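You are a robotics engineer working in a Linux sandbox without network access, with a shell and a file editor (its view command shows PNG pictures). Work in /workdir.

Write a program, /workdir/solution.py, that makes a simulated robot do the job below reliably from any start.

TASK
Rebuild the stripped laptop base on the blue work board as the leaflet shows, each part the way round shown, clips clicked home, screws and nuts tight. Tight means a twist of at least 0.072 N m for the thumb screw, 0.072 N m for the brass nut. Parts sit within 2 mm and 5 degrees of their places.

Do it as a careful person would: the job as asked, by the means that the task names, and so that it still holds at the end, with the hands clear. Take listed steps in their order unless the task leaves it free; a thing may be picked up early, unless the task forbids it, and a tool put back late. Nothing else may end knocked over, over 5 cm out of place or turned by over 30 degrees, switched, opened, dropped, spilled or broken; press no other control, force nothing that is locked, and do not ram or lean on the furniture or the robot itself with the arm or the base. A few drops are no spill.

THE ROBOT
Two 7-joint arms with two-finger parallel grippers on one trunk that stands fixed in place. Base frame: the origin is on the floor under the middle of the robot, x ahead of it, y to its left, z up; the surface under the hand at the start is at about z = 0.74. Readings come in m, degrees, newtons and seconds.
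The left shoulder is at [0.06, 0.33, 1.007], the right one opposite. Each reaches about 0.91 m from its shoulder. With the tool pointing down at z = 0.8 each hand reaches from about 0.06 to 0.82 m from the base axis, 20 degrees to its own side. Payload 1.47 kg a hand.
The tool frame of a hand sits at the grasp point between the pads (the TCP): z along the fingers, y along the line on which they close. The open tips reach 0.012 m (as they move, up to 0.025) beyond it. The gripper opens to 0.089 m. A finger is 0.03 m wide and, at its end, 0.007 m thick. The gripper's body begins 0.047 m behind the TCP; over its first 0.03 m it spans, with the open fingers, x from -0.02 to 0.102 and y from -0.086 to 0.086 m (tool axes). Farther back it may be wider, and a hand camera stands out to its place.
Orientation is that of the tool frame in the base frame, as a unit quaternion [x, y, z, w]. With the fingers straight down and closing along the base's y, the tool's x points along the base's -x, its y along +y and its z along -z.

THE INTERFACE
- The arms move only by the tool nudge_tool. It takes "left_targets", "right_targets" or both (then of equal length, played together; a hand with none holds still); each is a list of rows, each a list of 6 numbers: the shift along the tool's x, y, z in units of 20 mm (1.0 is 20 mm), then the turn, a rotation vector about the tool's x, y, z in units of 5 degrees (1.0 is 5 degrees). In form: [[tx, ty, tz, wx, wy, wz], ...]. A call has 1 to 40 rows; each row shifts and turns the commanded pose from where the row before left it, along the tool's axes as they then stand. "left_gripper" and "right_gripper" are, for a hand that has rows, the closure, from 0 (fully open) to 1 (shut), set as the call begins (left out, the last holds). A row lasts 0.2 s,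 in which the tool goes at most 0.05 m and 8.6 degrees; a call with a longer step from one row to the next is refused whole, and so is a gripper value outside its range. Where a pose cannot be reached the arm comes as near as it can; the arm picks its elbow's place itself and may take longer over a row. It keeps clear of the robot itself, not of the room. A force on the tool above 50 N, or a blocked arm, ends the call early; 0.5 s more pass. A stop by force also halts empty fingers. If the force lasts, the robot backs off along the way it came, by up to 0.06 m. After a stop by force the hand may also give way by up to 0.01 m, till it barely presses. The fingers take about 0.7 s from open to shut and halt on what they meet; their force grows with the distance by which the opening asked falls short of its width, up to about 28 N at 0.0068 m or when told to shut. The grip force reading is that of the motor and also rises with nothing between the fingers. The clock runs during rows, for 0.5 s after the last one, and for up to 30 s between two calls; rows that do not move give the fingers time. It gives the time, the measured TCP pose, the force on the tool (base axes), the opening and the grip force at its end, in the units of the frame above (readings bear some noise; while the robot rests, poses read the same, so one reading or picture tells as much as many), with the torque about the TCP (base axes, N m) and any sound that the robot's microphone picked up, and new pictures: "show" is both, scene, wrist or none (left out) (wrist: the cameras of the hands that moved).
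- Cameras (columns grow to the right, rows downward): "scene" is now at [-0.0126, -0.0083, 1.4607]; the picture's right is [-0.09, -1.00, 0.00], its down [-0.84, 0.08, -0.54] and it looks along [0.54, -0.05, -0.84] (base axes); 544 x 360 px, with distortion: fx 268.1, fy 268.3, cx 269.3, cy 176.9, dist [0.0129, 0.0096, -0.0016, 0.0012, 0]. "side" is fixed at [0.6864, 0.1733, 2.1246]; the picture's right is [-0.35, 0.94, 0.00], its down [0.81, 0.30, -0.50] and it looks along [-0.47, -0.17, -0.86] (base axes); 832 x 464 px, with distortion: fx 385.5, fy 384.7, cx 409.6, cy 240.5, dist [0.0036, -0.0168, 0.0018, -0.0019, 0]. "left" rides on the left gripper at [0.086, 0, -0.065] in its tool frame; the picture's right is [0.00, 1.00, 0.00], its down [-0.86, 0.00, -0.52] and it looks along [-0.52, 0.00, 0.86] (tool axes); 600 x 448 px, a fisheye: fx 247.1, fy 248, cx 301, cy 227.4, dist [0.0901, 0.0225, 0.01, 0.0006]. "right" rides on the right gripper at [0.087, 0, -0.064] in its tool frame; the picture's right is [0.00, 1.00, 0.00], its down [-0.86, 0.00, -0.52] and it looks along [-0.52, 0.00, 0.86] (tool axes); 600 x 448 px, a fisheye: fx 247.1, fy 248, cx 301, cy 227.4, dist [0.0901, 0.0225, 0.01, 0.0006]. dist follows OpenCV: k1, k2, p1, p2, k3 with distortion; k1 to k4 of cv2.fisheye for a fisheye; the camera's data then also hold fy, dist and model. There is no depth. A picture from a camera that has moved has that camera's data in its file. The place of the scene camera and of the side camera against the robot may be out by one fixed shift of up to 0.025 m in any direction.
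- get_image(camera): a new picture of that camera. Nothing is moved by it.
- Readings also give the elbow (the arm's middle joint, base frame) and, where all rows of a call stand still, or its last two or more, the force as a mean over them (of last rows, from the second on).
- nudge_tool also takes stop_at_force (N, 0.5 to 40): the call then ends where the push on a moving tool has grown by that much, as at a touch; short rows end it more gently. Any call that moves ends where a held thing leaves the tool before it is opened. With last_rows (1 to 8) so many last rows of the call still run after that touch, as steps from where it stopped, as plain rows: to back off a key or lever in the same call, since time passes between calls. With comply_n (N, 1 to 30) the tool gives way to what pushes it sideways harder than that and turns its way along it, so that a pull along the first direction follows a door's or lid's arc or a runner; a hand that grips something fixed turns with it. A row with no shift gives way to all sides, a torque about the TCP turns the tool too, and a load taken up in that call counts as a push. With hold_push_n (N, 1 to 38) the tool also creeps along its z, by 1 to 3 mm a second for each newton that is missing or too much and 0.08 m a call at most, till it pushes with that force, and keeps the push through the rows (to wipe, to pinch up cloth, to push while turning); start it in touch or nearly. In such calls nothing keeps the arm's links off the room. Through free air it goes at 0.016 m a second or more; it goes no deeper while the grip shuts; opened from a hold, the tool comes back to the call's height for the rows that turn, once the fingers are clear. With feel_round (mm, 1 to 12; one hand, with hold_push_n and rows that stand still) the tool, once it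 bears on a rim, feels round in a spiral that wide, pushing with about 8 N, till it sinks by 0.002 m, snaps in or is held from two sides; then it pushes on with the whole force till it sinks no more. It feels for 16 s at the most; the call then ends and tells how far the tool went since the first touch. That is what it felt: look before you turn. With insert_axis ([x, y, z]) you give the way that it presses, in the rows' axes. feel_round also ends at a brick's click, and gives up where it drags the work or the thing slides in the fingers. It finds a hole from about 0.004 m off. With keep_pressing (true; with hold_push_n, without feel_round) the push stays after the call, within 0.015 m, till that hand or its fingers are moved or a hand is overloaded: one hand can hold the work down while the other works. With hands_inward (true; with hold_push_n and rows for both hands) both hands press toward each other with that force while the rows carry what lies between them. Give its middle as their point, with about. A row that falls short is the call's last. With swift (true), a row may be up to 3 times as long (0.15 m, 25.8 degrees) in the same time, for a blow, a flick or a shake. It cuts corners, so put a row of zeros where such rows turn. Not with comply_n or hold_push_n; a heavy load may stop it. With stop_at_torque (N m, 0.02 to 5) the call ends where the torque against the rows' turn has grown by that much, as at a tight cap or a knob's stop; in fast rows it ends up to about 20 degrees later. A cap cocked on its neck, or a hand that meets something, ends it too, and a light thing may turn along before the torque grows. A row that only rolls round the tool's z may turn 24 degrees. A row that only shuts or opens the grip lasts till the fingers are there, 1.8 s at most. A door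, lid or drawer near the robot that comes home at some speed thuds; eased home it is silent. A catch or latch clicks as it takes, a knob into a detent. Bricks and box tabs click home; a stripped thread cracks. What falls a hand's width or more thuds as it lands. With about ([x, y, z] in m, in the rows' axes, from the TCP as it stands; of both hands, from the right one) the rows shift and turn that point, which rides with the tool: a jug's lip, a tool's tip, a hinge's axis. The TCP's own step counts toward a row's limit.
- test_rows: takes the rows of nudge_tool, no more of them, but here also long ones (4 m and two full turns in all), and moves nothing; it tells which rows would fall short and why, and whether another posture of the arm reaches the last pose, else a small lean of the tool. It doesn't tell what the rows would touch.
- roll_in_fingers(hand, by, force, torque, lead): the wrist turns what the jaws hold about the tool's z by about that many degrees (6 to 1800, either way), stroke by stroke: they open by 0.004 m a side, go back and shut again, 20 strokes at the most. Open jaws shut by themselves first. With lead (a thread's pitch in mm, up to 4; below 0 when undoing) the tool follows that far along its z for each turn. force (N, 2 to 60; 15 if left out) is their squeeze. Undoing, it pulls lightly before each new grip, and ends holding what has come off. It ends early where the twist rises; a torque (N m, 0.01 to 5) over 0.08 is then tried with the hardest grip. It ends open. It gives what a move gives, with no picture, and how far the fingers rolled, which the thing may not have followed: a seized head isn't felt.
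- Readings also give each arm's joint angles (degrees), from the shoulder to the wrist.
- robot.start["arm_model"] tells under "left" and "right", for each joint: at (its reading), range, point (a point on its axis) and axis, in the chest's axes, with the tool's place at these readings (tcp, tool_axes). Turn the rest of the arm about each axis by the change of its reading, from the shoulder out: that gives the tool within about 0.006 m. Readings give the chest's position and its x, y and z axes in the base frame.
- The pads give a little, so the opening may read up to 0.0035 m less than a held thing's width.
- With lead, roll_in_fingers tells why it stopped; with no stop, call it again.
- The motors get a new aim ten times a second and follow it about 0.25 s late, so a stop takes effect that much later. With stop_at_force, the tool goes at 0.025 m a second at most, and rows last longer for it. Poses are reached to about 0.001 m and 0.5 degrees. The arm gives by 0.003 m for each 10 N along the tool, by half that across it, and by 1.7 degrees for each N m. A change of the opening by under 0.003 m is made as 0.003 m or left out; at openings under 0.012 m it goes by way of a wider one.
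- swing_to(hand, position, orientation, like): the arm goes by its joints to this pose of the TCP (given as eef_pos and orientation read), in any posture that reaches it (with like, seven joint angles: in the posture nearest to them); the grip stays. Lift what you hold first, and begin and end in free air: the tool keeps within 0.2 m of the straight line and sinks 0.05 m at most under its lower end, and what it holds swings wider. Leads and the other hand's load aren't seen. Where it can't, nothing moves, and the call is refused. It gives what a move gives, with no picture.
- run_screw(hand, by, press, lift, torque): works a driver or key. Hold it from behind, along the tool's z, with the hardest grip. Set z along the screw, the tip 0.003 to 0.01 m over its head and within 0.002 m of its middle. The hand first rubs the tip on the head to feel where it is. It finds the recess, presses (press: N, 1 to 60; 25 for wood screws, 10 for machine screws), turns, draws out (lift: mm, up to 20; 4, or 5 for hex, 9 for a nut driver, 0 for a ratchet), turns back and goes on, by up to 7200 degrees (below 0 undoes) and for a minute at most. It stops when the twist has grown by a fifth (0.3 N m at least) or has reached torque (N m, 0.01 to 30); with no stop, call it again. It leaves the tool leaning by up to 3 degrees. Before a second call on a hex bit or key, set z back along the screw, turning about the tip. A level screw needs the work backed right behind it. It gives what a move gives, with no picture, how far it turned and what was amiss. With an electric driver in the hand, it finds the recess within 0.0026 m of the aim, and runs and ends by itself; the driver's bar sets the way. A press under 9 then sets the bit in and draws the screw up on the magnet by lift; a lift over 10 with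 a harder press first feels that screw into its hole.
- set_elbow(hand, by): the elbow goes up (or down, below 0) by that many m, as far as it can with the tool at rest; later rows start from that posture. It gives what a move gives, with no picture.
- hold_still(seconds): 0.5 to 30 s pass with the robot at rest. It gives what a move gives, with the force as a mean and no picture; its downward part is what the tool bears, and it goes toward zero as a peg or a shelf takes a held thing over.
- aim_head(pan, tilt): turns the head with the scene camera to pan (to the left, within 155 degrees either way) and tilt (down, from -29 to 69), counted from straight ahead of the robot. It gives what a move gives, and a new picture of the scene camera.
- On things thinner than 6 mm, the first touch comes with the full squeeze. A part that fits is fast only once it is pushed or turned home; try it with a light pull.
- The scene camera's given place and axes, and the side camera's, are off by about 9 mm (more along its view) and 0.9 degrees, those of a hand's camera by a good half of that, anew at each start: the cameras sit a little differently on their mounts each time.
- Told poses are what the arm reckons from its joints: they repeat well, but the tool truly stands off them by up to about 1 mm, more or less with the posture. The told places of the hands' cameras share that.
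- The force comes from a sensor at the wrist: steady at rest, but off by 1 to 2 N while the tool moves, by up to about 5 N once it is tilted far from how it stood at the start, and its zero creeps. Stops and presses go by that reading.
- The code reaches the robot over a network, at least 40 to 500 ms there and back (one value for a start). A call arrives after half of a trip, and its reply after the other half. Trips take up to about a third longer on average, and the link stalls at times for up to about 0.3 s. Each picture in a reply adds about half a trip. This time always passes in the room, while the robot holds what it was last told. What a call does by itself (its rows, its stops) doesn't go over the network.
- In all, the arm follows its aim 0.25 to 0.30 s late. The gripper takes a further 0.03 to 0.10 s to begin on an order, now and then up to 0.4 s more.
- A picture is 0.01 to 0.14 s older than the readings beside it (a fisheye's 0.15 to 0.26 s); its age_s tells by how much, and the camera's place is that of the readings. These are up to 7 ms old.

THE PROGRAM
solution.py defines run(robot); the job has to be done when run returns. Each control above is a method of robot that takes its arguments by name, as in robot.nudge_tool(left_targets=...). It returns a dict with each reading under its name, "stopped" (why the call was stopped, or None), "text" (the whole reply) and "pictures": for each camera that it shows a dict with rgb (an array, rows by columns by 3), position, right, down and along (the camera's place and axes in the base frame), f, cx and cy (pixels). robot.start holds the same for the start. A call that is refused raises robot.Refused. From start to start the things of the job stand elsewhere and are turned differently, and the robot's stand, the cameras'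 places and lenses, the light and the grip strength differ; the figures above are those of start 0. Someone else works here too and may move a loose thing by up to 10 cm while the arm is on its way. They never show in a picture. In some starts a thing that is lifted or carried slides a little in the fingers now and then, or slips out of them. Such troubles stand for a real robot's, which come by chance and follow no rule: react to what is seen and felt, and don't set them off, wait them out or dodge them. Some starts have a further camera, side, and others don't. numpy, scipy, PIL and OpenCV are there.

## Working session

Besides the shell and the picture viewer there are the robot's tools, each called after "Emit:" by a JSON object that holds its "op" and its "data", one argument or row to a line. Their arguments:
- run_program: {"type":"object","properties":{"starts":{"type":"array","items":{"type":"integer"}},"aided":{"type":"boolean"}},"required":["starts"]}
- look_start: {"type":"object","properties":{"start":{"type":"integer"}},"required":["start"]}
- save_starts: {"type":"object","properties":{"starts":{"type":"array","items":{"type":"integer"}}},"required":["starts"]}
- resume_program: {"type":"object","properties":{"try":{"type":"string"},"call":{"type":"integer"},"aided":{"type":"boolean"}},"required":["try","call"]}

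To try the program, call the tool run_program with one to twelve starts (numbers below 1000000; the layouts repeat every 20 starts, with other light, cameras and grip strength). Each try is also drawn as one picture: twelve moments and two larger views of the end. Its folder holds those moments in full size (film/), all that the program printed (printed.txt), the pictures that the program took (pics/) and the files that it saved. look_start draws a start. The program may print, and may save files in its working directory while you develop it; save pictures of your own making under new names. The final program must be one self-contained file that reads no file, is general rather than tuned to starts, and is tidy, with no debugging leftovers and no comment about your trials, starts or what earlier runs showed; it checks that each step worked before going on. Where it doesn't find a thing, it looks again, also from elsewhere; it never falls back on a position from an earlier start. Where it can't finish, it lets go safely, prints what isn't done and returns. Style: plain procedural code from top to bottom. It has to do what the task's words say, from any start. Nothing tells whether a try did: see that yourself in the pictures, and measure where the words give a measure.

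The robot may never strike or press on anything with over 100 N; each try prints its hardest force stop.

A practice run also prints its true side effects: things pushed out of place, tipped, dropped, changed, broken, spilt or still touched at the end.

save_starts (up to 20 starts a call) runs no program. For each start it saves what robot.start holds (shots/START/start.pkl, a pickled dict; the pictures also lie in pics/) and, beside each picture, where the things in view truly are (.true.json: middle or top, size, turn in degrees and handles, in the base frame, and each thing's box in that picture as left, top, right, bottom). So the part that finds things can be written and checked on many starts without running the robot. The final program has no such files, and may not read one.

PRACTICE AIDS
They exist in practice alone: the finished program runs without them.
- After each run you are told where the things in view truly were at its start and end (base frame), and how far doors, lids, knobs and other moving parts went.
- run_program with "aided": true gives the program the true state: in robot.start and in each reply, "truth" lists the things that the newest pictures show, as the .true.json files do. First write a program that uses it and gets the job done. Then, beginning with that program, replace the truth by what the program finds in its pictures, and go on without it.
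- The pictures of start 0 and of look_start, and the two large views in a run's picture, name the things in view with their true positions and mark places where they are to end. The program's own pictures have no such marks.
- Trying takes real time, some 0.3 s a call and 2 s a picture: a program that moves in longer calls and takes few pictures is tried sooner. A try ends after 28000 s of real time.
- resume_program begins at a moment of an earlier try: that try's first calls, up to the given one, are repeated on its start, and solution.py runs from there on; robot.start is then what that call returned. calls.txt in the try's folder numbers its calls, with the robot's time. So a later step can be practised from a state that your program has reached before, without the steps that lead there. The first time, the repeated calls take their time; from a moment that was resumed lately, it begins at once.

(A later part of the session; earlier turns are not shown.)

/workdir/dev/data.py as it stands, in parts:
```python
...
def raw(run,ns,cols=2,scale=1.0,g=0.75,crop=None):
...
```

```bash
cd /workdir/runs; for s in 2 4 9 13; do echo == $s; tail -n 9 012_start$s/log.txt | cut -c1-260; tail -n 2 012_start$s/calls.txt | cut -c1-250; done
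```

```text
== 2
 711 p327 1174.4 host mainboard [ 0.15 -0.16 -0.25] [-0.04  0.05  0.11] 0.44
 712 p327 1177.1 touch [[-0.39  0.58  2.81] r[ 0.1 -0.2 -0.1]] [ 0.5  0.3 -0.4] [ 0.03  0.08 -0.01] 11.90
 713 p327 1181.8 turned [[ 0.4  -0.07  0.4 ] r[  0.1  -0.3 -75.1]] [1.4 0.9 2.7] [0.06 0.18 0.01]
 714 p327 1183.4 pulled [[ 0.7  -0.27  0.3 ] r[ -0.    0.1 -75.4]] [ 3.5  1.1 -5. ]
 720 p328 1190.5    !! set_elbow right hand out of reach, approached as far as the arm can: row 1
 720 p328 1190.5 elbow right 147.47 [ 0.22 -0.17  1.2 ] [ 46.6  39.5 -10.2  87.5   8.1  53.7 139.7] [[ 0.14 -0.24 -0.9 ] r[0.1 0.1 0.2]]
 721 p329 1190.5 host mainboard [-0.08 -0.24 -0.04] [-0.   -0.02 -0.21] 0.43
 721 p329 1190.5 CHECK screw [[ 0.   -0.94  3.32] r[0.7 0.7 0.2]] 0.45 TRUE [-64.  22.  13.] yaw -86.0 tilt 0
 724 p329 1198.2 set 2.20 [0.74 0.48 2.3 ] [ 0.9 -0.1 -0.1] [ 27.4  31.8   8.1 104.4  -6.4  44.2  38.8]
723 1197.4 s nudge_tool
724 1198.2 s nudge_tool
== 4
 345 p106  706.7 felt [[ 0.13 -0.02  2.15] r[1.1 0.2 0. ]] [0.9 0.9 1.2]
 346 p106  707.9 eased [[0.07 0.02 2.15] r[1.  0.3 0. ]] [1.  0.6 0.9]
 347 p106  713.4 turned [[ 0.4  -0.01  0.  ] r[  0.3  -0.5 -74.9]] [2.1 1.2 4.2] [-0.07  0.15  0.02]
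 348 p106  715.0 pulled [[ 0.5  -0.01  0.  ] r[  0.1  -0.3 -75. ]] [ 1.6  1.4 -4.3]
 353 p107  721.0    !! nudge_tool right hand out of reach, approached as far as the arm can: row 2 (row 2: joint 1, 7 at its end (1 is at the shoulder); short by 0.02 m and 0.0 degrees)
 353 p107  721.0 TRAVEL failed [[20.28 -1.02 -2.14] r[-0.4 -0.4 -0.2]] [ 175.4  -46.2 -122.9  100.9  -44.6   58.6  175.2]
 357 p108  726.9 host mainboard [-0.37 -0.07  0.32] [ 0.05 -0.09 -0.3 ] 0.54
 357 p108  726.9 CHECK screw [[0.41 0.15 1.59] r[0.1 0.  0. ]] 0.74 TRUE [ 28. -66.  13.] yaw -90.0 tilt 0
 360 p108  734.4 set 4.74 [0.42 0.18 4.75] [1.1 0.5 1. ] [ 24.1  25.9  16.  114.7 -10.7  40.9  46.8]
359 733.6 s nudge_tool
360 734.4 s nudge_tool
== 9
 439 p173  822.2 eased [[-1.38 -0.56  2.9 ] r[ 0.4 -0.3 -0.3]] [ 0.6 -0.6  0.4]
 440 p173  827.5 turned [[-0.31 -0.28  0.7 ] r[  0.2  -0.3 -74.8]] [ 0.8 -1.   4.3] [0.1  0.04 0.06]
 441 p173  829.3 pulled [[-0.31 -0.28  0.6 ] r[  0.2  -0.3 -74.8]] [ 3.9 -4.2 -5.4]
 447 p175  835.3 host mainboard [-1.76  0.32 -0.1 ] [0.04 0.06 0.28] 0.52
 447 p175  835.3 CHECK screw [[0.46 0.27 2.32] r[  0.5  -0.5 -60.3]] 0.64 TRUE [-64.  23.  13.] yaw -153.0 tilt 0
 450 p175  841.7 set 2.36 [ 0.57 -0.38  2.27] [0.2 0.1 1.1] [-119.3  -28.4  157.2  112.6   15.6   41.8 -151. ]
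 451 p175  903.6    !! roll_in_fingers fingers rolled: 910.0 | strokes: 6
 451 p175  903.6 rolled [0.17 0.52 2.37] 18.70 [ 0.2 -0.3  0.4] [ -98.2  -36.3  133.3  111.8   36.3   46.9 -175.6]
 455 p175  910.7 set 2.07 [-0.13 -0.58  2.07] [0.3 0.2 0.4] [ -96.5  -37.8  131.1  111.1   37.9   48.4 -165.7]
454 909.6 s nudge_tool
455 910.7 s nudge_tool
== 13
 308 p112  540.1    !! roll_in_fingers fingers rolled: 120.0 | strokes: 3
 308 p112  540.1 rolled [0.62 1.17 1.87] 19.20 [ 0.1  0.3 -0.1] [   2.    33.    51.7  119.2  -37.7   45.7 -170.9]
 312 p112  548.5 set 2.07 [ 0.92 -0.13  2.07] [0.  0.6 0.5] [  12.1   27.5   40.3  120.   -27.1   41.7 -109.8]
 313 p112  610.4    !! roll_in_fingers fingers rolled: 438.0 | strokes: 8
 313 p112  610.4 rolled [ 1.02 -0.63  1.97] 18.90 [-0.3  0.2 -0.3] [ 24.6  23.8  27.1 120.6 -17.2  39.3 -37.2]
 317 p112  618.8 set 1.77 [0.32 0.47 1.87] [-0.2  0.5  0.1] [  11.7   27.5   40.5  120.3  -26.9   41.5 -109.9]
 318 p112  678.4    !! roll_in_fingers fingers rolled: 448.0 | strokes: 8
 318 p112  678.4 rolled [ 0.82 -0.03  1.97] 18.90 [-0.3  0.5  0.2] [   4.5   31.8   49.   119.   -35.2   45.2 -143.7]
 322 p112  686.0 set 1.87 [ 0.12 -0.13  1.87] [-0.2  0.2  0.2] [  10.    28.2   42.6  120.2  -29.1   41.9 -108.5]
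321 685.2 s nudge_tool
322 686.0 s nudge_tool
```

```bash
cd /workdir/runs; grep -E "STEP|STATE|FAILED" 012_start0/log.txt | paste - - | cut -c1-150; echo; grep -n -A75 "STEP 8" 012_start0/log.txt | grep -v examined | cut -c1-230
```

```text
  44 p022   72.9 STATE stock real 248	  44 p022   72.9 STEP 0 fan
  69 p029  158.9 STATE 0 real 588	  69 p029  158.9 STEP 1 speaker
  91 p037  193.7 STATE 1 real 696	  91 p037  193.7 STEP 2 speaker
 110 p044  222.1 STATE 2 real 787	 110 p044  222.1 STEP 3 drive
 133 p051  258.2 STATE 3 real 880	 133 p051  258.2 STEP 4 switch card
 153 p058  286.3 STATE 4 real 949	 153 p058  286.3 STEP 5 port card
 173 p065  315.1 STATE 5 real 1016	 173 p065  315.1 STEP 6 jack
 195 p072  353.9 STATE 6 real 1136	 195 p072  353.9 STEP 7 mainboard
 215 p079  384.7 STATE 7 real 1222	 215 p079  384.7 STEP 8 screw
 310 p096  742.8 STATE 8 real 3228	 310 p096  742.8 STEP 9 screw
 430 p138  966.0 STATE 9 real 3845	 430 p138  966.0 FAILED 9
 430 p138  966.0 STEP 10 processor	 508 p161 1084.2 STATE 10 real 4301
 508 p161 1084.2 STEP 11 heat sink	 653 p203 1306.8 STATE 11 real 5110
 653 p203 1306.8 STEP 12 nut	 687 p210 1502.6 STATE 12 real 6128
 687 p210 1502.6 STEP 13 nut	 727 p220 1708.8 STATE 13 real 7332
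 727 p220 1708.8 STEP 14 memory	1013 p301 2347.3 STATE 14 real 12346
1013 p301 2347.3 FAILED 14	1013 p301 2347.3 STEP 15 memory
1294 p370 3001.7 STATE 15 real 18919	1294 p370 3001.7 FAILED 15
1294 p370 3001.7 STEP 16 cell	1425 p419 3225.4 STATE 16 real 19617
1425 p419 3225.4 STEP 17 radio card	1447 p426 3254.8 STATE 17 real 19732
1447 p426 3254.8 STEP 18 battery	1470 p433 3290.6 STATE 18 real 19899

152: 215 p079  384.7 STEP 8 screw
154- 218 p080  391.2 plan left move [[-23.44   0.15  11.2 ] r[127.1  -0.4 127.1]] 18.37 65.71 0.40
156- 220 p081  394.6 plan left move [[-23.44   0.39  11.2 ] r[126.8  -1.  126.8]] 21.37 66.99 0.54
157- 222 p081  398.5 down 4.67 [ 0.27  0.39 -4.67] 20.80 [ 0.1 -0.3  1.2]
158- 225 p081  408.5 TRAVEL failed [[-1.46  1.06 -4.86] r[ 0.2 -0.4  0.1]] [ 54.5  53.3  34.   71.6 -29.8  63.4 125.7]
160- 229 p082  412.9 plan right move [[-23.44   0.62  11.2 ] r[ 1.2 90.  -1.2]] 18.37 66.26 0.70
162- 231 p083  415.5 plan right move [[-23.43   0.86  11.2 ] r[ 1.6 90.  -1.6]] 18.36 66.28 0.57
163- 233 p083  419.6 down 3.86 [-0.45 -1.03 -3.86] 18.10 [-0.1 -0.8  0.7]
165- 237 p084  429.2 plan left move [[-21.42   1.    11.2 ] r[125.9  -2.9 125.9]] 18.36 68.86 0.54
166- 238 p084  431.9    !! nudge_tool left hand out of reach, approached as far as the arm can: row 4 (row 4: joint 4, 7 at its end (1 is at the shoulder); short by 0.011 m and 0.0 degrees)
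167- 238 p084  431.9 TRAVEL failed [[ -2.88   0.93 -10.09] r[-0.3  0.3  0.1]] [ 29.9 -41.1 -31.9 181.1 -32.4  35.1 176.1]
168- 241 p084  437.6    !! nudge_tool left hand out of reach, approached as far as the arm can: row 5 (row 5: joint 4, 7 at its end (1 is at the shoulder); short by 0.011 m and 0.0 degrees)
170- 242 p085  437.6 plan left move [[-21.42   1.2   11.2 ] r[ 2.5 90.  -2.5]] 21.35 70.61 0.51
171- 244 p085  446.2    !! set_elbow left hand out of reach, approached as far as the arm can: row 1
172- 244 p085  446.2 elbow left 200.90 [-0.02  0.41  1.28] [ 32.9 -31.9 -29.  177.3 -26.7  34.3  -5.1] [[ 0.36 -0.01 -0.1 ] r[ 0. -0.  0.]]
174- 245 p086  446.2 plan left move [[-21.47  -9.04   2.2 ] r[69.2 69.4 69.4]] 20.80 67.23 0.35
175- 247 p086  450.6 down 5.00 [ 0.26 -0.53 -5.  ] 21.30 [ 0.  -0.3  0.6]
177- 250 p087  454.4 plan left hand over [[-21.39   1.77 -10.4 ] r[ 3.7 89.9 -3.7]] 21.33 2.08 0.69
179- 252 p088  459.7 plan left hand over [[-21.38   1.98 -10.4 ] r[ 4.2 89.9 -4.2]] 21.32 0.74 0.59
180- 254 p088  463.4 down 0.23 [-0.04  0.28 -0.23] 20.80 [-0.1 -0.2  0.1]
181- 255 p088  464.4 shut [[ 0.04 -0.28  0.13] r[ 0.1  0.1 -0. ]] 11.90 [-0.1 -0.2  0.1] 21.1
182- 256 p089  464.4 in hand [-0.08 -0.1  -0.16] [-0.   -1.12  0.01] 0.46
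183- 260 p090  476.9 offered [ 1.17  0.07 -0.67] 0.89 [[-73.35   1.33 -32.97] r[0.  0.1 0.3]]
184- 262 p091  478.4 offered [ 0.64 -0.09 -0.67] 0.80 [[  0.18  -0.55 -21.78] r[ 0.1 -0.3 -0.4]]
185- 264 p091  481.2 down 0.14 [-0.3   0.44 -0.14] 20.00 [ 0.8 -0.2  0. ]
186- 265 p091  482.2 shut [[0.23 0.06 0.35] r[-0.1  0.3 -0.1]] 11.90 [ 2.2 -0.2  0.1] 18.8
187- 266 p092  482.2 in hand [-0.44 -0.24 -0.03] [-0.06 -0.55  0.  ] 0.61
188- 272 p092  494.5    !! set_elbow right hand out of reach, approached as far as the arm can: row 1
189- 272 p092  494.5 elbow right -226.44 [ 0.21 -0.32  1.26] [ 167.2  -23.3 -132.6  120.3  -24.    45.8 -125.2] [[ 0.12 -0.81 -0.3 ] r[-0.1  0.   0.1]]
190- 275 p094  496.2 slip [0.01 0.05 0.55] [ 0.02  0.25 -0.  ] 0.62 11.90
191- 275 p094  496.2 host mainboard [-0.28 -0.23 -0.18] [ 0.07 -0.01  0.11] 0.52
192- 276 p094  498.8 touch [[0.32 0.62 3.95] r[0.1 0.2 0.1]] [0.6 0.  0.3] [-0.02  0.03  0.  ] 11.90
193- 277 p094  505.4    !! nudge_tool the right tool went since the first touch: [-0.0002, -0.0002, -0.0015] | stopped in row 3 (right hand): it sank and bears again, or is held from two sides; the commanded pose is now the measur
194- 277 p094  505.4 felt [[ 0.13 -0.27  2.35] r[-0.6 -0.  -0. ]] [ 0.6  0.1 -0.2]
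195- 278 p094  506.6 eased [[ 0.13 -0.27  2.35] r[-0.6 -0.  -0. ]] [-0.3 -0.9  2.7]
196- 279 p094  511.2 turned [[0.37 0.68 0.99] r[  0.   -0.2 -74.8]] [1.3 0.1 4. ] [-0.03  0.01  0.  ]
197- 280 p094  512.8 pulled [[0.36 0.58 0.99] r[ -0.1  -0.1 -74.8]] [ 2.4  1.9 -4.7]
198- 286 p096  517.9 host mainboard [-0.26 -0.37 -0.04] [-0.05 -0.04  0.04] 0.54
199- 286 p096  517.9 CHECK screw [[0.49 0.51 2.59] r[ 0.6  0.4 -0.1]] 0.56 TRUE [-65.  21.  13.] yaw -123.0 tilt 0
200- 288 p096  523.6    !! set_elbow right hand out of reach, approached as far as the arm can: row 1
201- 288 p096  523.6 elbow right -165.41 [ 0.19 -0.31  1.27] [ 169.7  -17.9 -133.1  130.8  -21.2   38.5   51.5] [[-0.2 -0.4  0.2] r[ 0. -0. -0.]]
202- 290 p096  527.0 set 2.99 [ 0.52 -0.02  2.99] [0.3 0.3 0.1] [ 160.1  -26.1 -123.7  130.   -34.7   40.1   61. ]
203- 291 p096  592.8    !! roll_in_fingers fingers rolled: 682.0 | strokes: 9
204- 291 p096  592.8 rolled [0.22 0.38 3.29] 18.90 [ 0.2  0.  -0.1] [ 151.8  -33.4 -114.6  129.3  -45.3   44.3   81.2]
205- 294 p096  597.0    !! set_elbow right hand out of reach, approached as far as the arm can: row 1
206- 294 p096  597.0 elbow right -148.94 [ 0.19 -0.32  1.27] [ 168.4  -18.7 -131.7  130.4  -22.6   39.2   53. ] [[ 0.4 -0.4 -0.2] r[-0.   0.2  0. ]]
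207- 296 p096  600.5 set 3.19 [ 0.42 -0.02  3.19] [0.5 0.1 0.3] [ 159.6  -26.7 -122.9  129.7  -35.8   40.9   62.2]
208- 297 p096  664.0    !! roll_in_fingers fingers rolled: 707.0 | strokes: 9
209- 297 p096  664.0 rolled [1.42 0.28 2.99] 18.90 [ 0.2  0.2 -0.1] [ 156.3  -29.3 -119.6  129.4  -39.2   41.9  162.7]
210- 300 p096  670.8    !! set_elbow right hand out of reach, approached as far as the arm can: row 1
211- 300 p096  670.8 elbow right -185.64 [ 0.19 -0.31  1.27] [ 170.3  -18.  -133.6  130.6  -21.1   38.7   51.7] [[ 0.2 -0.2 -0.2] r[ 0.  -0.1 -0. ]]
212- 302 p096  674.0 set 3.09 [-0.48  0.38  3.19] [0.3 0.  0. ] [ 160.3  -26.1 -123.7  129.9  -34.6   40.3   61.2]
213- 303 p096  722.0    !! roll_in_fingers fingers rolled: 393.0 | strokes: 7 | stopped: the twist at the wrist rose to the torque asked for
214- 303 p096  722.0 rolled [0.82 1.08 2.89] 19.20 [ 0.5  0.5 -0.2] [142.8 -59.7 -98.6 125.7 -68.7  66.6 -83.2]
215- 306 p096  726.8    !! set_elbow right hand out of reach, approached as far as the arm can: row 1
216- 306 p096  726.8 elbow right -234.80 [ 0.2  -0.32  1.27] [ 165.5  -19.8 -128.8  130.4  -24.8   39.6 -125.7] [[-0.4 -0.5 -0.4] r[-0.   0.1 -0. ]]
217- 308 p096  730.3 set 2.99 [-0.78  0.48  3.09] [0.4 0.  0.3] [ 159.5  -26.2 -123.   130.2  -35.    39.9 -118.6]
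218- 309 p096  741.6    !! roll_in_fingers fingers rolled: 2.0 | strokes: 2 | stopped: the twist at the wrist rose to the torque asked for
219- 309 p096  741.6 rolled [-0.88  0.88  3.09] 18.90 [ 0.4  0.3 -0.1] [ 160.7  -25.5 -124.1  130.3  -34.    39.6 -103.3]
220- 310 p096  742.8 STATE 8 real 3228
221- 310 p096  742.8 STEP 9 screw
222- 312 p096  748.2    !! set_elbow right hand out of reach, approached as far as the arm can: row 1
223- 312 p096  748.2 elbow right -157.54 [ 0.05 -0.35  1.3 ] [  -5.5  -10.8  -23.2  140.    -5.2   50.2 -123.1] [[0.18 0.13 0.4 ] r[ 0. -0.  0.]]
225- 343 p113  789.4 plan left move [[-23.44  -0.    11.2 ] r[-0. 90.  0.]] 15.87 73.55 0.72
227- 345 p114  793.8 plan left move [[-23.44   0.23  11.2 ] r[ 0.4 90.  -0.4]] 15.87 72.40 0.51
```

```bash
cd /workdir/runs; cat > ../dev/lg.sh <<'E'
# lg.sh RUN STEP [max lines] [width] [extra exclude]
awk -v s="STEP $2 " 'index($0,s){p=1} p{print} p&&/STATE/{exit}' /workdir/runs/$1/log.txt | grep -v -E "examined|elbow|${5:-zzzz}" | sed -E 's/ +/ /g; s/\[ /[/g; s/ \]/]/g; s/^ //; s/nudge_tool //; s/hand out of reach, approached as far as the arm can/OOR/; s/\(1 is at the shoulder\)//; s/the commanded pose is.*//; s/tool went since the first touch/went/' | head -n ${3:-40} | cut -c1-${4:-170}
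E
for s in 0 2 4 9 12 13; do echo -n "$s: "; grep -E "STATE" 012_start$s/log.txt | awk '{printf "%s:%d ", $5, $3-t; t=$3} END{print "real",$7}'; done; sh ../dev/lg.sh 012_start0 0 30; sh ../dev/lg.sh 012_start0 10 45
```

```text
0: stock:72 0:86 1:34 2:28 3:36 4:28 5:28 6:38 7:30 8:358 9:223 10:118 11:222 12:195 13:206 14:638 15:654 16:223 17:29 18:35 real 19899
2: stock:69 0:65 1:30 2:641 3:41 4:24 5:24 6:29 7:30 real 2428
4: stock:67 0:64 1:28 2:31 3:32 4:25 5:24 6:109 7:31 8:228 real 2671
9: stock:81 0:86 1:33 2:35 3:36 4:30 5:27 6:256 7:39 real 1787
12: stock:69 0:87 1:31 2:30 3:36 4:26 5:24 6:37 7:29 8:264 9:312 10:30 11:103 12:334 13:496 14:37 15:38 16:300 17:37 18:35 real 9337
13: stock:69 0:119 1:28 2:29 3:35 4:27 5:27 6:38 7:29 real 1190
44 p022 72.9 STEP 0 fan
47 p023 108.2 plan right put [[0. 0. 28.08] r[0. 180. 0.]] 65 1.57 0.85
49 p024 110.4 plan right put [[0. 0. 28.08] r[0. 180. 0.]] 65 1.49 0.74
51 p024 114.0 down -0.42 [0.14 0.46 0.42] 64.80 [0. 0.3 -0.1]
52 p024 115.5 shut [[-0.05 -0.56 -0.22] r[-0.3 -0. 0.2]] 55.90 [0. 0.2 -0.2] 28.2
53 p025 115.5 in hand [0.14 -0.09 0.22] [-0.1 -0.24 0.1] 0.57
58 p027 124.6 slip [0.04 -0.04 -0.05] [0.04 0.03 0.06] 0.68 55.90
58 p027 124.6 host base [-0.26 -0.35 0.17] [0.1 -0.06 -0.02] 0.73
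59 p027 128.3 touch [[0.69 0.11 3.02] r[-0.3 -0. -0.4]] [0. 0.6 -0.4] [0. 0.02 0.] 55.90
60 p027 145.6 !! the right went: [-0.0018, -0.0009, 0.0001]
60 p027 145.6 felt [[-0.4 -0.57 0.02] r[0.2 -1.1 -0.3]] [6.9 5.5 5.7]
61 p027 146.8 eased [[-0.55 -0.71 0.12] r[0.3 -1.2 -0.5]] [9.4 6.1 0.]
66 p029 152.1 host base [-0.41 -0.36 -0.29] [0.02 -0.01 0.01] 0.73
66 p029 152.1 CHECK fan [[-0.48 -0.38 0.31] r[-1. -0.1 -0.2]] 0.73 TRUE [62. -105. 6.] yaw -90.0 tilt 0
68 p029 157.2 !! heard: snap
68 p029 157.2 pressed 26 [-0.66 0.12 -0.81] [-0.9 0.5 1.6]
69 p029 158.9 STATE 0 real 588
430 p138 966.0 STEP 10 processor
432 p139 971.0 plan right put [[0. 0. 23.33] r[127.3 127.3 0.]] 44 0.27 0.86
434 p140 973.3 plan right put [[0. 0. 23.33] r[127.3 127.3 0.]] 44 0.14 0.78
436 p140 976.6 down -0.64 [0.83 0.21 0.64] 44.00 [0.4 -0.2 0.1]
437 p140 978.1 shut [[-0.83 -0.1 -0.54] r[0. 0.1 -0.2]] 34.80 [0.4 -0.1 0.3] 27.2
438 p141 978.1 in hand [-0.31 0.06 -0.13] [0.06 1.47 -0.09] 0.64
443 p143 983.6 slip [-0.11 0.02 -0.05] [0.05 0.52 0.02] 0.59 34.80
443 p143 983.6 host mainboard [-0.38 0.04 0.19] [-0.05 -0.02 0.09] 0.55
444 p143 985.9 touch [[0.42 0.38 6.08] r[0.3 0.1 0.2]] [0. -0.4 0.3] [0. 0.08 -0.02] 34.80
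449 p145 990.2 slip [-0.16 0.02 -0.02] [0.25 0.37 -0.13] 0.59 34.80
449 p145 990.2 host mainboard [0.21 0.19 0.04] [-0.05 -0.04 -0.01] 0.56
450 p145 992.4 touch [[0.12 0.22 6.24] r[-0.1 0.1 0.1]] [0.2 -0.3 0.1] [0.02 0.08 -0.01] 34.80
453 p145 998.9 laid [0.64 0.59 2.61] [-0.1 -0.7 3.3]
457 p146 1003.5 plan right put [[0. 0. 23.33] r[127.3 127.3 0.]] 44 76.63 0.87
459 p147 1005.8 plan right put [[0. 0. 23.33] r[127.3 127.3 0.]] 44 74.14 0.77
461 p147 1009.9 down 0.95 [-0.42 0.6 -0.95] 44.00 [1.4 -0.7 3.3]
462 p147 1011.0 shut [[-0.88 -2.1 4.03] r[0.5 -0.3 -0.1]] 27.30 [0.8 -0.1 6.6] 0.3
465 p147 1019.8 TRAVEL failed [[1.39 3.63 5.44] r[0. -0.1 -0.3]] [-20.7 -8.8 -8.3 139.6 -1.7 49.2 -79.2]
478 p152 1037.1 found processor [[446.02 176.81 748.1] r[0.7 -0.3 34.5]] 6.25
481 p153 1045.5 plan right put [[0. 0. 23.33] r[127.3 127.3 0.]] 44 78.25 0.86
483 p154 1047.8 plan right put [[0. 0. 23.33] r[127.3 127.3 0.]] 44 75.77 0.90
485 p154 1051.0 down 1.38 [-0.52 0.03 -1.38] 43.50 [0.7 -1.4 2.9]
486 p154 1052.7 !! stopped in row 1 (right hand): the held thing left the tool; 
486 p154 1052.7 shut [[-1.75 -0.84 4.79] r[0.6 0.1 -0.]] 26.70 [0.2 -0.3 2.] 0.0
491 p155 1063.2 plan left put [[0. 0. 23.33] r[127.3 -127.3 -0.]] 44 78.08 0.83
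493 p156 1065.4 plan left put [[0. 0. 23.33] r[127.3 -127.3 -0.]] 44 84.29 0.80
495 p156 1069.2 down 1.56 [-0.07 -0.83 -1.56] 44.00 [-0.5 0.3 0.4]
496 p156 1070.7 shut [[0.23 0.95 2.26] r[-0.1 -0.1 -0.1]] 35.10 [1.7 0.1 2.2] 27.4
497 p157 1070.7 in hand [-0.42 -0.18 -0.39] [-0.02 -1.43 0.3] 0.71
502 p159 1077.0 slip [-0.21 -0.01 0.08] [-0.14 0.49 -0.3] 0.55 35.10
502 p159 1077.0 host mainboard [-0.07 -0.55 0.48] [0.02 0.03 -0.08] 0.52
503 p159 1079.9 touch [[0.78 0.52 3.56] r[-0.2 -0.1 0.1]] [0. 0.7 0.5] [-0.03 0.01 0.01] 35.10
508 p161 1084.2 host mainboard [0.18 -0.24 -0.16] [0.1 0.02 -0.11] 0.54
508 p161 1084.2 CHECK processor [[0.22 -0.21 0.43] r[-1. 2.1 0.]] 0.77 TRUE [-8. -93. 13.] yaw -90.0 tilt 0
508 p161 1084.2 STATE 10 real 4301
```

```bash
cd /workdir/runs; sh ../dev/lg.sh 012_start0 11 200 150 "plan|in hand|down|slip" | head -40; echo; sh ../dev/lg.sh 012_start12 11 200 150 "plan|in hand|down|slip" | head -20
```

```text
508 p161 1084.2 STEP 11 heat sink
516 p163 1099.6 shut [[-0.25 0.39 0.36] r[-0.2 -0.1 0.1]] 10.50 [0.3 0.3 0.2] 22.2
522 p166 1105.0 host mainboard [0.06 0.51 -0.32] [-0.03 0.01 -0.05] 0.50
523 p166 1108.7 touch [[0.22 -0.25 7.13] r[-0.2 0.2 0.]] [0.3 0.1 -0.4] [-0.03 0.05 -0.01] 10.50
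528 p168 1113.1 host mainboard [-0.2 0.1 -0.28] [-0.08 0.01 -0.04] 0.50
529 p168 1116.6 touch [[0.34 -0.42 7.47] r[0. 0.2 0.1]] [-0.1 0.1 0.6] [-0.05 -0.01 -0.01] 10.50
532 p168 1123.8 laid [0.04 -0.05 -0.09] [0.4 0. -0.5]
541 p170 1136.3 shut [[-0.23 0.23 0.29] r[0.2 0.2 -0.2]] 10.50 [0.4 0.1 0.2] 19.6
547 p173 1143.4 host mainboard [0.04 0.01 0.24] [-0.01 -0.01 0.04] 0.50
548 p173 1147.0 touch [[0.38 -0.38 5.87] r[0.1 -0.3 0.3]] [0.6 0.1 0.3] [-0.04 0.05 -0.04] 10.50
553 p175 1151.8 host mainboard [-0.01 -0.18 -0.08] [-0.01 -0.07 -0.03] 0.50
554 p175 1155.5 touch [[0.35 0.05 6.73] r[-0. 0.3 -0.2]] [0.4 0.1 -0.6] [-0.04 0.04 -0.01] 10.50
557 p175 1162.6 laid [-0.31 0.11 0.58] [0.3 0.1 -0.5]
566 p177 1175.0 shut [[0.41 0.01 0.24] r[0.2 0. 0.1]] 10.50 [0.4 0.1 0.3] 19.5
572 p180 1182.1 host mainboard [0.36 -0.01 0.18] [0. -0.03 -0.03] 0.49
573 p180 1186.0 touch [[0.39 -0.42 6.49] r[0.1 0. -0.1]] [0.3 0. -0.9] [-0.06 0.03 -0.01] 10.50
578 p182 1190.4 host mainboard [-0.66 0.07 -0.17] [-0.01 -0.02 -0.03] 0.50
579 p182 1193.6 touch [[0.76 -0.25 9.2] r[-0.1 -0.1 0.]] [0.7 0.1 -0.1] [-0.04 0.01 -0.01] 10.50
582 p182 1200.7 laid [0.69 -0.48 -0.56] [0.3 0.3 -0.7]
591 p184 1214.0 shut [[-0.74 0.4 0.31] r[-0.1 -0. -0.]] 10.50 [0.6 0.3 0.] 21.0
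597 p187 1221.2 host mainboard [0.31 0.33 0.13] [0.06 0.02 -0.01] 0.51
598 p187 1224.5 touch [[-0.49 0.33 7.46] r[-0. 0.6 0.1]] [0.2 0.2 -0.9] [-0.04 0.01 -0.01] 10.50
603 p189 1229.1 host mainboard [-0.06 -0.28 -0.27] [-0.02 0.01 -0.01] 0.49
604 p189 1232.2 touch [[-0.1 -0.05 8.19] r[0. 0.2 0.3]] [0.1 0. 0.3] [-0.01 0.1 0.01] 10.50
607 p189 1239.3 laid [-0.66 -0.12 -0.07] [0.4 0.1 -0.6]
616 p191 1251.8 shut [[0.11 0.3 -0.11] r[-0. -0.3 -0.1]] 10.50 [0.2 0.2 0.6] 21.5
622 p194 1258.9 host mainboard [0.3 -0.16 0.24] [0.01 -0.03 0.03] 0.51
623 p194 1262.5 touch [[-0.55 -0.24 6.33] r[0.1 -0. 0.2]] [0.3 0.3 0.5] [-0.05 0.1 0.] 10.50
628 p196 1267.2 host mainboard [0.13 0.01 0.3] [-0.03 -0.04 -0.11] 0.48
629 p196 1270.9 touch [[0.06 -0.28 4.87] r[0.3 0.2 -0.1]] [0.3 0.3 -0.7] [-0.07 0.02 -0.01] 10.50
632 p196 1278.2 laid [-0.53 0.09 1.27] [0.1 0.5 -0.9]
641 p198 1290.8 shut [[-0.32 -0.29 0.37] r[0.2 0.2 0.]] 10.50 [0.2 0.3 0.] 19.4
647 p201 1297.8 host mainboard [-0.29 0.09 -0.22] [-0.02 0.03 0.08] 0.50
648 p201 1302.3 touch [[-0.05 0.15 0.96] r[-0. 0. -0.1]] [-0.4 0.1 0.6] [-0.07 -0.03 0.] 10.50
653 p203 1306.8 host mainboard [0.49 0.19 0.11] [0.05 0.06 0.21] 0.56
653 p203 1306.8 CHECK heat sink [[-0.72 0.57 0.72] r[1.7 -0.7 -0.4]] 0.60 TRUE [33. -102. 12.] yaw -90.0 tilt 0
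653 p203 1306.8 STATE 11 real 5110

461 p172 982.5 STEP 11 heat sink
468 p174 994.2 shut [[-0.18 -0.11 -0.12] r[0.2 0.2 0.]] 10.40 [-1.4 0.2 -0.5] 23.1
474 p177 1000.1 host mainboard [-0.38 0.18 0.02] [0.01 -0.04 -0.17] 0.49
475 p177 1003.8 touch [[0.27 0.2 6.72] r[-0. -0.6 0.2]] [-1. 0.1 -0.7] [-0.03 -0.21 0.01] 10.40
480 p179 1008.6 host mainboard [-0.11 0.13 0.05] [-0. -0.01 -0.1] 0.54
481 p179 1012.0 touch [[0.51 0.32 7.52] r[0. -0.6 0.1]] [-0.9 0.2 -0.5] [-0.04 -0.17 0.01] 10.40
484 p179 1019.0 laid [-0.42 0.71 2.43] [-1.2 -0.3 -0.4]
493 p181 1031.7 shut [[0.22 -0.39 -0.2] r[0.2 0.3 -0.1]] 10.40 [-0.8 0.3 -0.4] 21.9
499 p184 1038.4 host mainboard [0. -0.1 0.06] [-0.03 -0.03 -0.] 0.49
500 p184 1041.9 touch [[0.12 0.08 7.17] r[0.2 -0.2 0.1]] [-1.1 -0.2 0.] [-0.03 -0.18 0.01] 10.40
505 p186 1046.8 host mainboard [0.27 0.06 0.13] [-0.01 -0.01 0.11] 0.52
506 p186 1050.3 touch [[-0.12 0.13 7.45] r[0.1 -0.1 -0.2]] [-1.4 -0.1 -0.1] [-0.01 -0.2 0.01] 10.40
509 p186 1057.2 laid [0.99 0.18 2.09] [-0.4 -0.2 -0.7]
518 p188 1070.3 shut [[-0.24 0.43 0.7] r[0.3 -0. -0.1]] 10.40 [-0.8 -0.4 0.2] 21.4
524 p191 1077.0 host mainboard [-0.04 -0.15 -0.09] [-0.03 -0.01 -0.13] 0.49
525 p191 1081.5 touch [[0.68 -0.69 0.9] r[-0.1 -0.2 0.1]] [-0.9 0. -0.5] [-0.05 -0.16 0.06] 10.40
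530 p193 1086.2 host mainboard [0.31 -0.13 0.18] [0.06 -0.03 0.28] 0.54
530 p193 1086.2 CHECK heat sink [[0.35 0.32 0.7] r[1.9 -1.4 -0.4]] 0.58 TRUE [34. -101. 12.] yaw -90.0 tilt 0
530 p193 1086.2 STATE 11 real 4137
```

```bash
cd /workdir/runs; sh ../dev/lg.sh 012_start0 14 24 150 "plan|in hand|down"; echo; sh ../dev/lg.sh 012_start12 14 200 150 "plan|in hand|down" | head -20;  sh ../dev/lg.sh 012_start12 16 30 150 "plan|in hand"
```

```text
727 p220 1708.8 STEP 14 memory
735 p222 1722.8 shut [[-0.23 -0.28 0.55] r[-0.2 0. -0.3]] 30.00 [0.1 0.2 0.1] 27.0
740 p224 1727.9 !! stopped in row 3 (left hand): the held thing left the tool; 
740 p224 1727.9 LOST memory [[494.85 -101.25 785.48] r[-0.2 0.3 0.4]] 21.60
788 p247 1795.0 shut [[0.21 -0.09 0.3] r[0. 0. 0.1]] 30.00 [0.3 0.1 0.1] 27.3
794 p250 1800.6 slip [0.2 0.01 -0.27] [-0.04 -0.56 -0.03] 0.39 30.00
794 p250 1800.6 host mainboard [-0.35 -0.02 -0.07] [0.16 -0.01 -0.23] 0.47
795 p250 1802.9 touch [[0.6 -0.76 5.22] r[-0.1 0. -0.]] [-0.5 0.3 2.2] [0.17 0.05 -0.02] 30.00
796 p250 1820.1 !! the left went: [0.0016, 0.0037, -0.0003]
796 p250 1820.1 felt [[2.35 2.95 4.72] r[0.2 0.1 0.9]] [-5.1 -0.2 9.5]
797 p250 1821.3 eased [[4.57 6.08 5.21] r[0. 0.3 0.1]] [-1.1 -1.4 2.1]
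802 p252 1825.6 slip [-0.25 0.02 -0.34] [-0.16 -0.74 -0.02] 0.41 30.00
802 p252 1825.6 host mainboard [0.7 -0.33 0.43] [-0.07 0.05 0.13] 0.53
803 p252 1827.9 touch [[0.41 0.5 5.2] r[0.4 -0. -0.2]] [0. 0.2 0.6] [0.05 0.06 -0.02] 30.00
804 p252 1845.1 !! the left went: [0.0049, 0.0027, 0.0001]
804 p252 1845.1 felt [[5.42 2.66 5.1] r[0. 0. 1.1]] [-4.1 0.5 6.4]
805 p252 1846.3 eased [[6.86 4.26 5.5] r[0. -0.3 0.3]] [-1.3 0.2 2.1]
808 p252 1852.5 laid [1.03 0.05 -0.14] [0.3 -0.1 0.3]
817 p254 1864.0 shut [[-0.35 -0.19 0.57] r[0. -0. -0.]] 30.00 [-0.7 0.2 2.7] 27.2
823 p257 1869.8 slip [0.11 0.05 -0.18] [-0.21 -0.28 -0.01] 0.41 30.00
823 p257 1869.8 host mainboard [0.05 0.11 -0.15] [-0.03 0.03 -0.01] 0.52
824 p257 1872.3 touch [[0.94 -0.5 5.07] r[0. -0. 0.1]] [-0.2 0.2 -0.2] [-0.01 -0.03 -0.02] 30.00
825 p257 1889.5 !! the left went: [0.0022, 0.0038, -0.0003]
825 p257 1889.5 felt [[2.6 3.24 4.37] r[0.1 0. 1.3]] [-4. -2.1 7.5]

876 p299 1917.4 STEP 14 memory
884 p301 1931.8 shut [[-0.49 0.69 0.3] r[0. 0.2 -0.2]] 30.00 [0.3 0. -0.3] 27.0
890 p304 1937.7 slip [-0.71 -0.03 -0.] [-0.12 0.66 0.08] 0.35 30.00
890 p304 1937.7 host mainboard [0.06 -1.63 -0.54] [0.09 -0. -0.22] 0.49
891 p304 1941.0 touch [[0.46 0.2 -0.06] r[-0.2 -0.1 0.2]] [0.2 0.1 -0.5] [-0.02 0.01 0.] 30.00
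896 p306 1945.7 host mainboard [0.09 0.23 -0.17] [0.02 -0.01 -0.03] 0.48
896 p306 1945.7 CHECK memory [[0.18 -0.14 -0.03] r[0.4 -0.5 -0.1]] 0.51 TRUE [5. -21. 14.] yaw -90.0 tilt 0
898 p306 1953.4 !! heard: snap
898 p306 1953.4 pressed 26 [-0.47 0. -0.5] [-0.5 -0.6 1.4]
899 p306 1955.2 STATE 14 real 7882
922 p313 1993.5 STEP 16 cell
928 p315 2002.1 down -0.37 [0.09 -0.34 0.37] 29.20 [0.1 -0.2 -0.3]
929 p315 2004.0 !! stopped in row 1 (left hand): the held thing left the tool; 
929 p315 2004.0 shut [[0.3 2.3 2.83] r[0.1 0.2 -0.]] 10.40 [-0.4 0. 1.] 0.0
937 p317 2014.2 down -0.52 [-0.26 -0.43 0.52] 28.80 [0. -0.1 0.]
938 p317 2015.3 shut [[0.24 0.52 -0.42] r[-0.2 -0.1 -0.1]] 20.00 [0.1 0. 0.] 25.0
944 p320 2022.2 slip [1.42 0.18 -0.51] [-0.37 -7.11 0.01] 0.56 20.00
944 p320 2022.2 host mainboard [0.58 0.12 0.39] [0.02 -0.02 -0.1] 0.44
945 p320 2025.0 touch [[0.26 -0.16 6.05] r[0. -0.2 0.1]] [0.3 -0.2 -0.1] [0.01 -0.02 0.] 20.00
950 p322 2029.9 slip [-0.27 -0.36 -1.17] [-0.08 -7.5 0.02] 0.39 20.00
950 p322 2029.9 host mainboard [-0.03 -0.05 0.] [-0. 0. 0.03] 0.46
951 p322 2032.1 touch [[0.03 0.69 7.01] r[0.2 0.1 0.]] [0.3 -0.2 0.] [0.03 0.02 -0.01] 20.00
954 p322 2037.3 laid [-0.15 -0.81 16.32] [0.3 -0.4 0.5]
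966 p326 2056.8 down 10.95 [-0.75 -0.61 -10.95] 28.80 [0.4 0.2 0.9]
976 p329 2080.1 down 4.05 [0.4 0.31 -4.05] 29.60 [-1.2 -1. 0.3]
986 p332 2102.2 !! right OOR: row 4 (row 4: joint 1 at its end ; short by 0.009 m and 0.0 degrees)
986 p332 2102.2 TRAVEL failed [[8.02 -4.86 0.82] r[0.1 0.5 -0.1]] [175.5 -69.9 -94.2 74.6 -69.2 91.7 -111.7]
987 p332 2103.1 !! right OOR: row 1 (row 1: joint 1 at its end ; short by 0.007 m and 0.0 degrees)
1018 p348 2144.4 down 11.13 [0.05 -0.53 -11.13] 28.40 [-0.5 1.1 0.7]
1028 p351 2165.2 down 17.54 [0.17 0.47 -17.54] 28.80 [-1.2 -0.8 1.6]
1042 p356 2197.8 down 14.54 [0.86 0.19 -14.54] 26.00 [0.3 0.1 0.2]
1064 p366 2240.3 found cell [[419.9 -122.85 748.03] r[4.3 -14.2 155.9]] 5.64
1075 p370 2264.1 down -0.11 [0.3 0.3 0.11] 28.40 [-0.2 0.3 0.]
1076 p370 2265.4 shut [[-0.48 -0.23 -0.14] r[0. -0.3 0.]] 20.00 [-0.2 0.2 0.3] 20.3
1080 p371 2271.5 laid [0.61 -0.44 15.25] [-0.2 0.1 0.7]
1091 p374 2290.3 down -0.57 [-0.36 -0.04 0.57] 28.80 [-2.5 -0.8 0.5]
1092 p374 2291.4 shut [[0.48 3.08 -0.86] r[-0.5 -0. 0.]] 22.00 [-7.3 1.2 1.8] 27.8
1094 p374 2294.4 STATE 16 real 9070
```

```bash
cd /workdir/dev; python -c "
from data import *
raw('012_start0',[224,250,252,257],2,1.3,0.75,(60,40,540,400))"
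```

```text
(no output)
```

View /tmp/a.png

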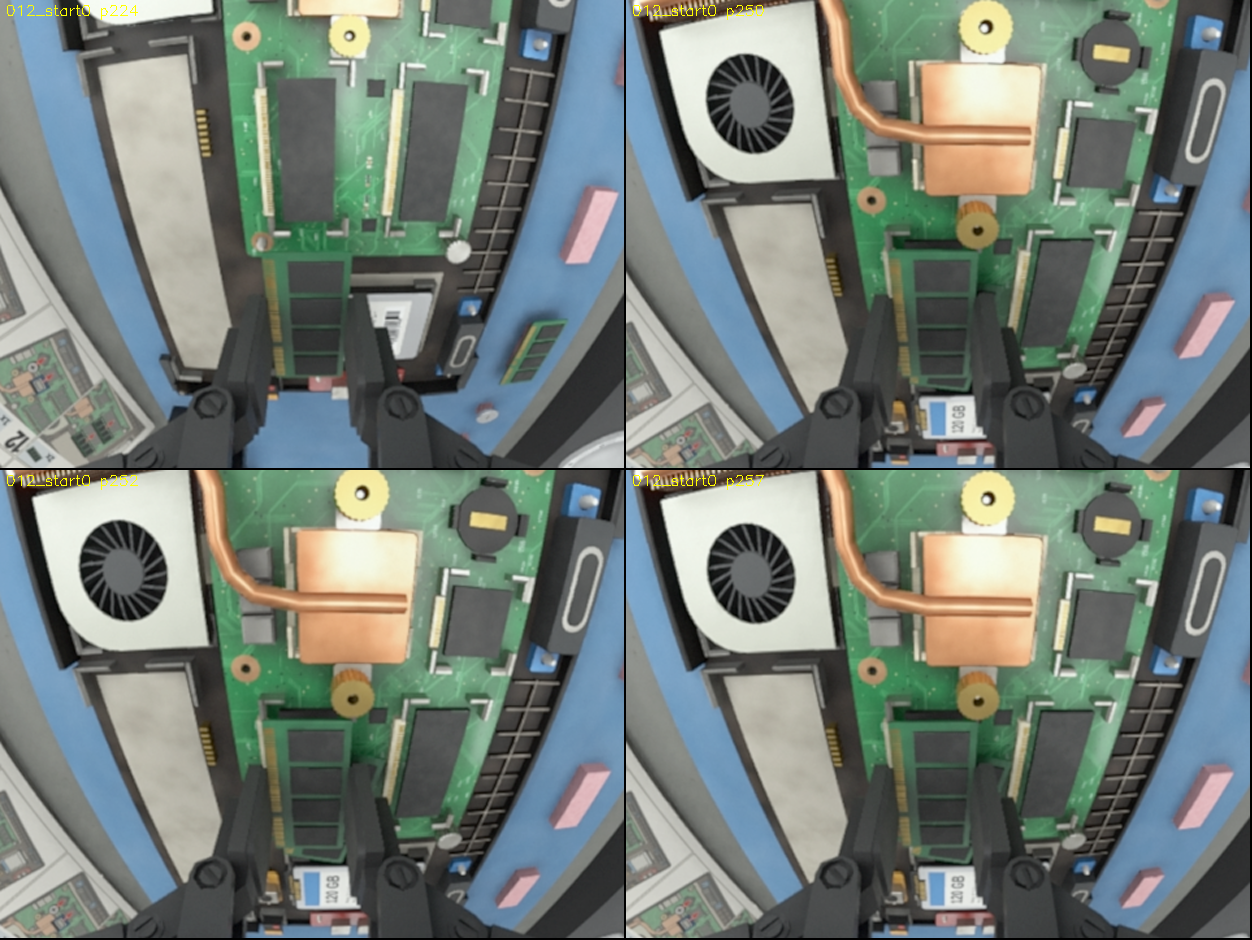

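```bash
cd /workdir/runs; grep -E "LOST|left the tool" 012_start*/log.txt | sed -E 's/ +/ /g; s/the commanded.*//; s/log.txt//; s/012_//' | cut -c1-130; awk '/STEP 14/{p=1} p' 012_start0/log.txt | sed -n '6,16p' | sed -E 's/ +/ /g' | cut -c1-200; sh ../dev/lg.sh 012_start9 6 26 150 "plan|in hand"
```

```text
start0/: 486 p154 1052.7 !! nudge_tool stopped in row 1 (right hand): the held thing left the tool; 
start0/: 740 p224 1727.9 !! nudge_tool stopped in row 3 (left hand): the held thing left the tool; 
start0/: 740 p224 1727.9 LOST memory [[ 494.85 -101.25 785.48] r[-0.2 0.3 0.4]] 21.60
start0/:1149 p335 2669.4 !! nudge_tool stopped in row 5 (left hand): the held thing left the tool; 
start0/:1149 p335 2669.4 LOST memory [[ 445.43 -101.18 773.49] r[-0.3 0.2 -0. ]] 21.90
start12/: 929 p315 2004.0 !! nudge_tool stopped in row 1 (left hand): the held thing left the tool; 
start13/: 55 p025 115.8 !! nudge_tool stopped in row 12 (right hand): the held thing left the tool; 
start13/: 55 p025 115.8 LOST fan [[ 473.95 -309.23 803.4 ] r[ -0.2 4.5 -38.8]] 47.90
start2/: 59 p027 122.1 !! nudge_tool stopped in row 11 (right hand): the held thing left the tool; 
start2/: 602 p287 988.6 !! nudge_tool heard: thud | stopped in row 1 (right hand): the held thing left the tool; 
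start2/: 605 p287 995.0 LOST screw [[429.82 -31.27 873.57] r[ 35.1 34.6 -84.3]] 4.60
start2/: 605 p287 995.0 LOST screw [[429.82 -31.27 873.57] r[ 35.1 34.6 -84.3]] 4.60
start2/: 639 p298 1057.4 !! nudge_tool stopped in row 23 (left hand): the held thing left the tool; 
start2/: 640 p298 1059.3 LOST screw [[537.25 -39.8 807.18] r[ 4.8 4.4 -87. ]] 4.60
start9/: 354 p141 670.7 !! nudge_tool heard: thud | stopped in row 5 (left hand): the held thing left the tool; 
start9/: 354 p141 670.7 LOST screw [[448.99 15.02 859. ] r[-38.9 21.5 121.6]] 4.80
 734 p222 1721.2 down 0.45 [ 0.23 0.68 -0.45] 38.90 [-0.1 0.4 0.3]
 735 p222 1722.8 shut [[-0.23 -0.28 0.55] r[-0.2 0. -0.3]] 30.00 [0.1 0.2 0.1] 27.0
 736 p223 1722.8 in hand [-0.44 0.01 0.16] [0.17 0.89 0.02] 0.39
 740 p224 1727.9 !! nudge_tool stopped in row 3 (left hand): the held thing left the tool; the commanded pose is now the measured one
 740 p224 1727.9 LOST memory [[ 494.85 -101.25 785.48] r[-0.2 0.3 0.4]] 21.60
 742 p225 1729.7 examined memory 1 -0.77 [[496.89 -99.99 766.45] r[-2.4 9.9 -0.5]] level -0.96 [[496.59 -99.88 767.08] r[-0. 0. 0.2]] [-1.2]
 759 p231 1766.9 !! set_elbow right hand out of reach, approached as far as the arm can: row 1
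 759 p231 1766.9 elbow right -152.90 [ 0.08 -0.4 1.3 ] [ 72.6 -19.2 -42.9 144.5 -16.9 51.2 -130.5] [[-0.14 -0.29 -0.4 ] r[ 0. 0.1 -0. ]]
 783 p246 1787.9 examined memory 1 4.62 [[335.19 37.98 754.63] r[-0.1 -0. 0. ]] level 4.62 [[335.19 37.98 754.62] r[-0. -0. 0.]] [1.3]
 783 p246 1787.9 plan left put [[ 0. 0. 25.67] r[ 127.3 -127.3 -0. ]] 39 0.36 0.85
 785 p247 1790.1 examined memory 2 4.41 [[335.1 37.99 754.63] r[-0. -0.2 0.2]] level 4.40 [[335.09 37.99 754.63] r[-0. -0. 0.2]] [1.2]
168 p064 330.5 STEP 6 jack
178 p069 353.5 moved? 0.25
188 p074 372.7 found jack [[322.19 342.48 746.56] r[23. -86.1 23.5]] 3.53
202 p080 420.7 down -0.12 [-0.16 0.72 0.12] 24.80 [0.3 -0.4 -0.2]
203 p080 421.9 shut [[0.16 -0.72 0.19] r[-0.3 -0.1 0.]] 16.10 [0.3 -0.4 0.4] 20.7
208 p082 430.8 offered [3.59 -0.13 -0.21] 0.54 [[-68.51 -2.07 -40.98] r[0.7 0.1 -0.3]]
210 p083 432.8 offered [1.34 0.03 -0.34] 0.61 [[1.02 0.28 -20.14] r[0.1 -0.5 0.3]]
212 p083 436.2 down 0.28 [0.41 0.39 -0.28] 24.00 [0.2 -0.3 0.8]
213 p083 437.4 shut [[0.37 -0.39 -0.21] r[0.3 0.1 0.1]] 16.10 [0. -1.2 0.5] 19.1
220 p084 450.5 laid [0.35 0.32 0.53] [0.1 -0.3 0.3]
229 p086 470.6 down 0.66 [-0.09 -0.54 -0.66] 24.80 [0.4 -0.6 0.1]
230 p086 471.8 shut [[0.09 0.54 0.86] r[0.1 -0.1 -0.1]] 16.10 [0.3 -0.6 0.2] 20.3
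236 p089 480.7 slip [3.21 0.01 4.65] [-0.06 -0.62 0.04] 0.31 16.10
236 p089 480.7 host base [-0.07 0.07 -0.15] [0. 0.07 0.05] 0.62
237 p089 484.3 touch [[1.13 -0.03 0.15] r[-0.1 -0.1 0.]] [-2. 1.1 7.5] [0.14 0.17 0.04] 16.10
242 p091 490.6 host base [-0.04 -0.12 -0.11] [-0.05 0.05 0.05] 0.59
242 p091 490.6 CHECK jack [[3.74 0.37 3.59] r[2.2 -1.1 0.7]] 0.51 TRUE [37. 139. 9.] yaw -90.0 tilt 21
310 p128 586.7 STATE 6 real 1683
```

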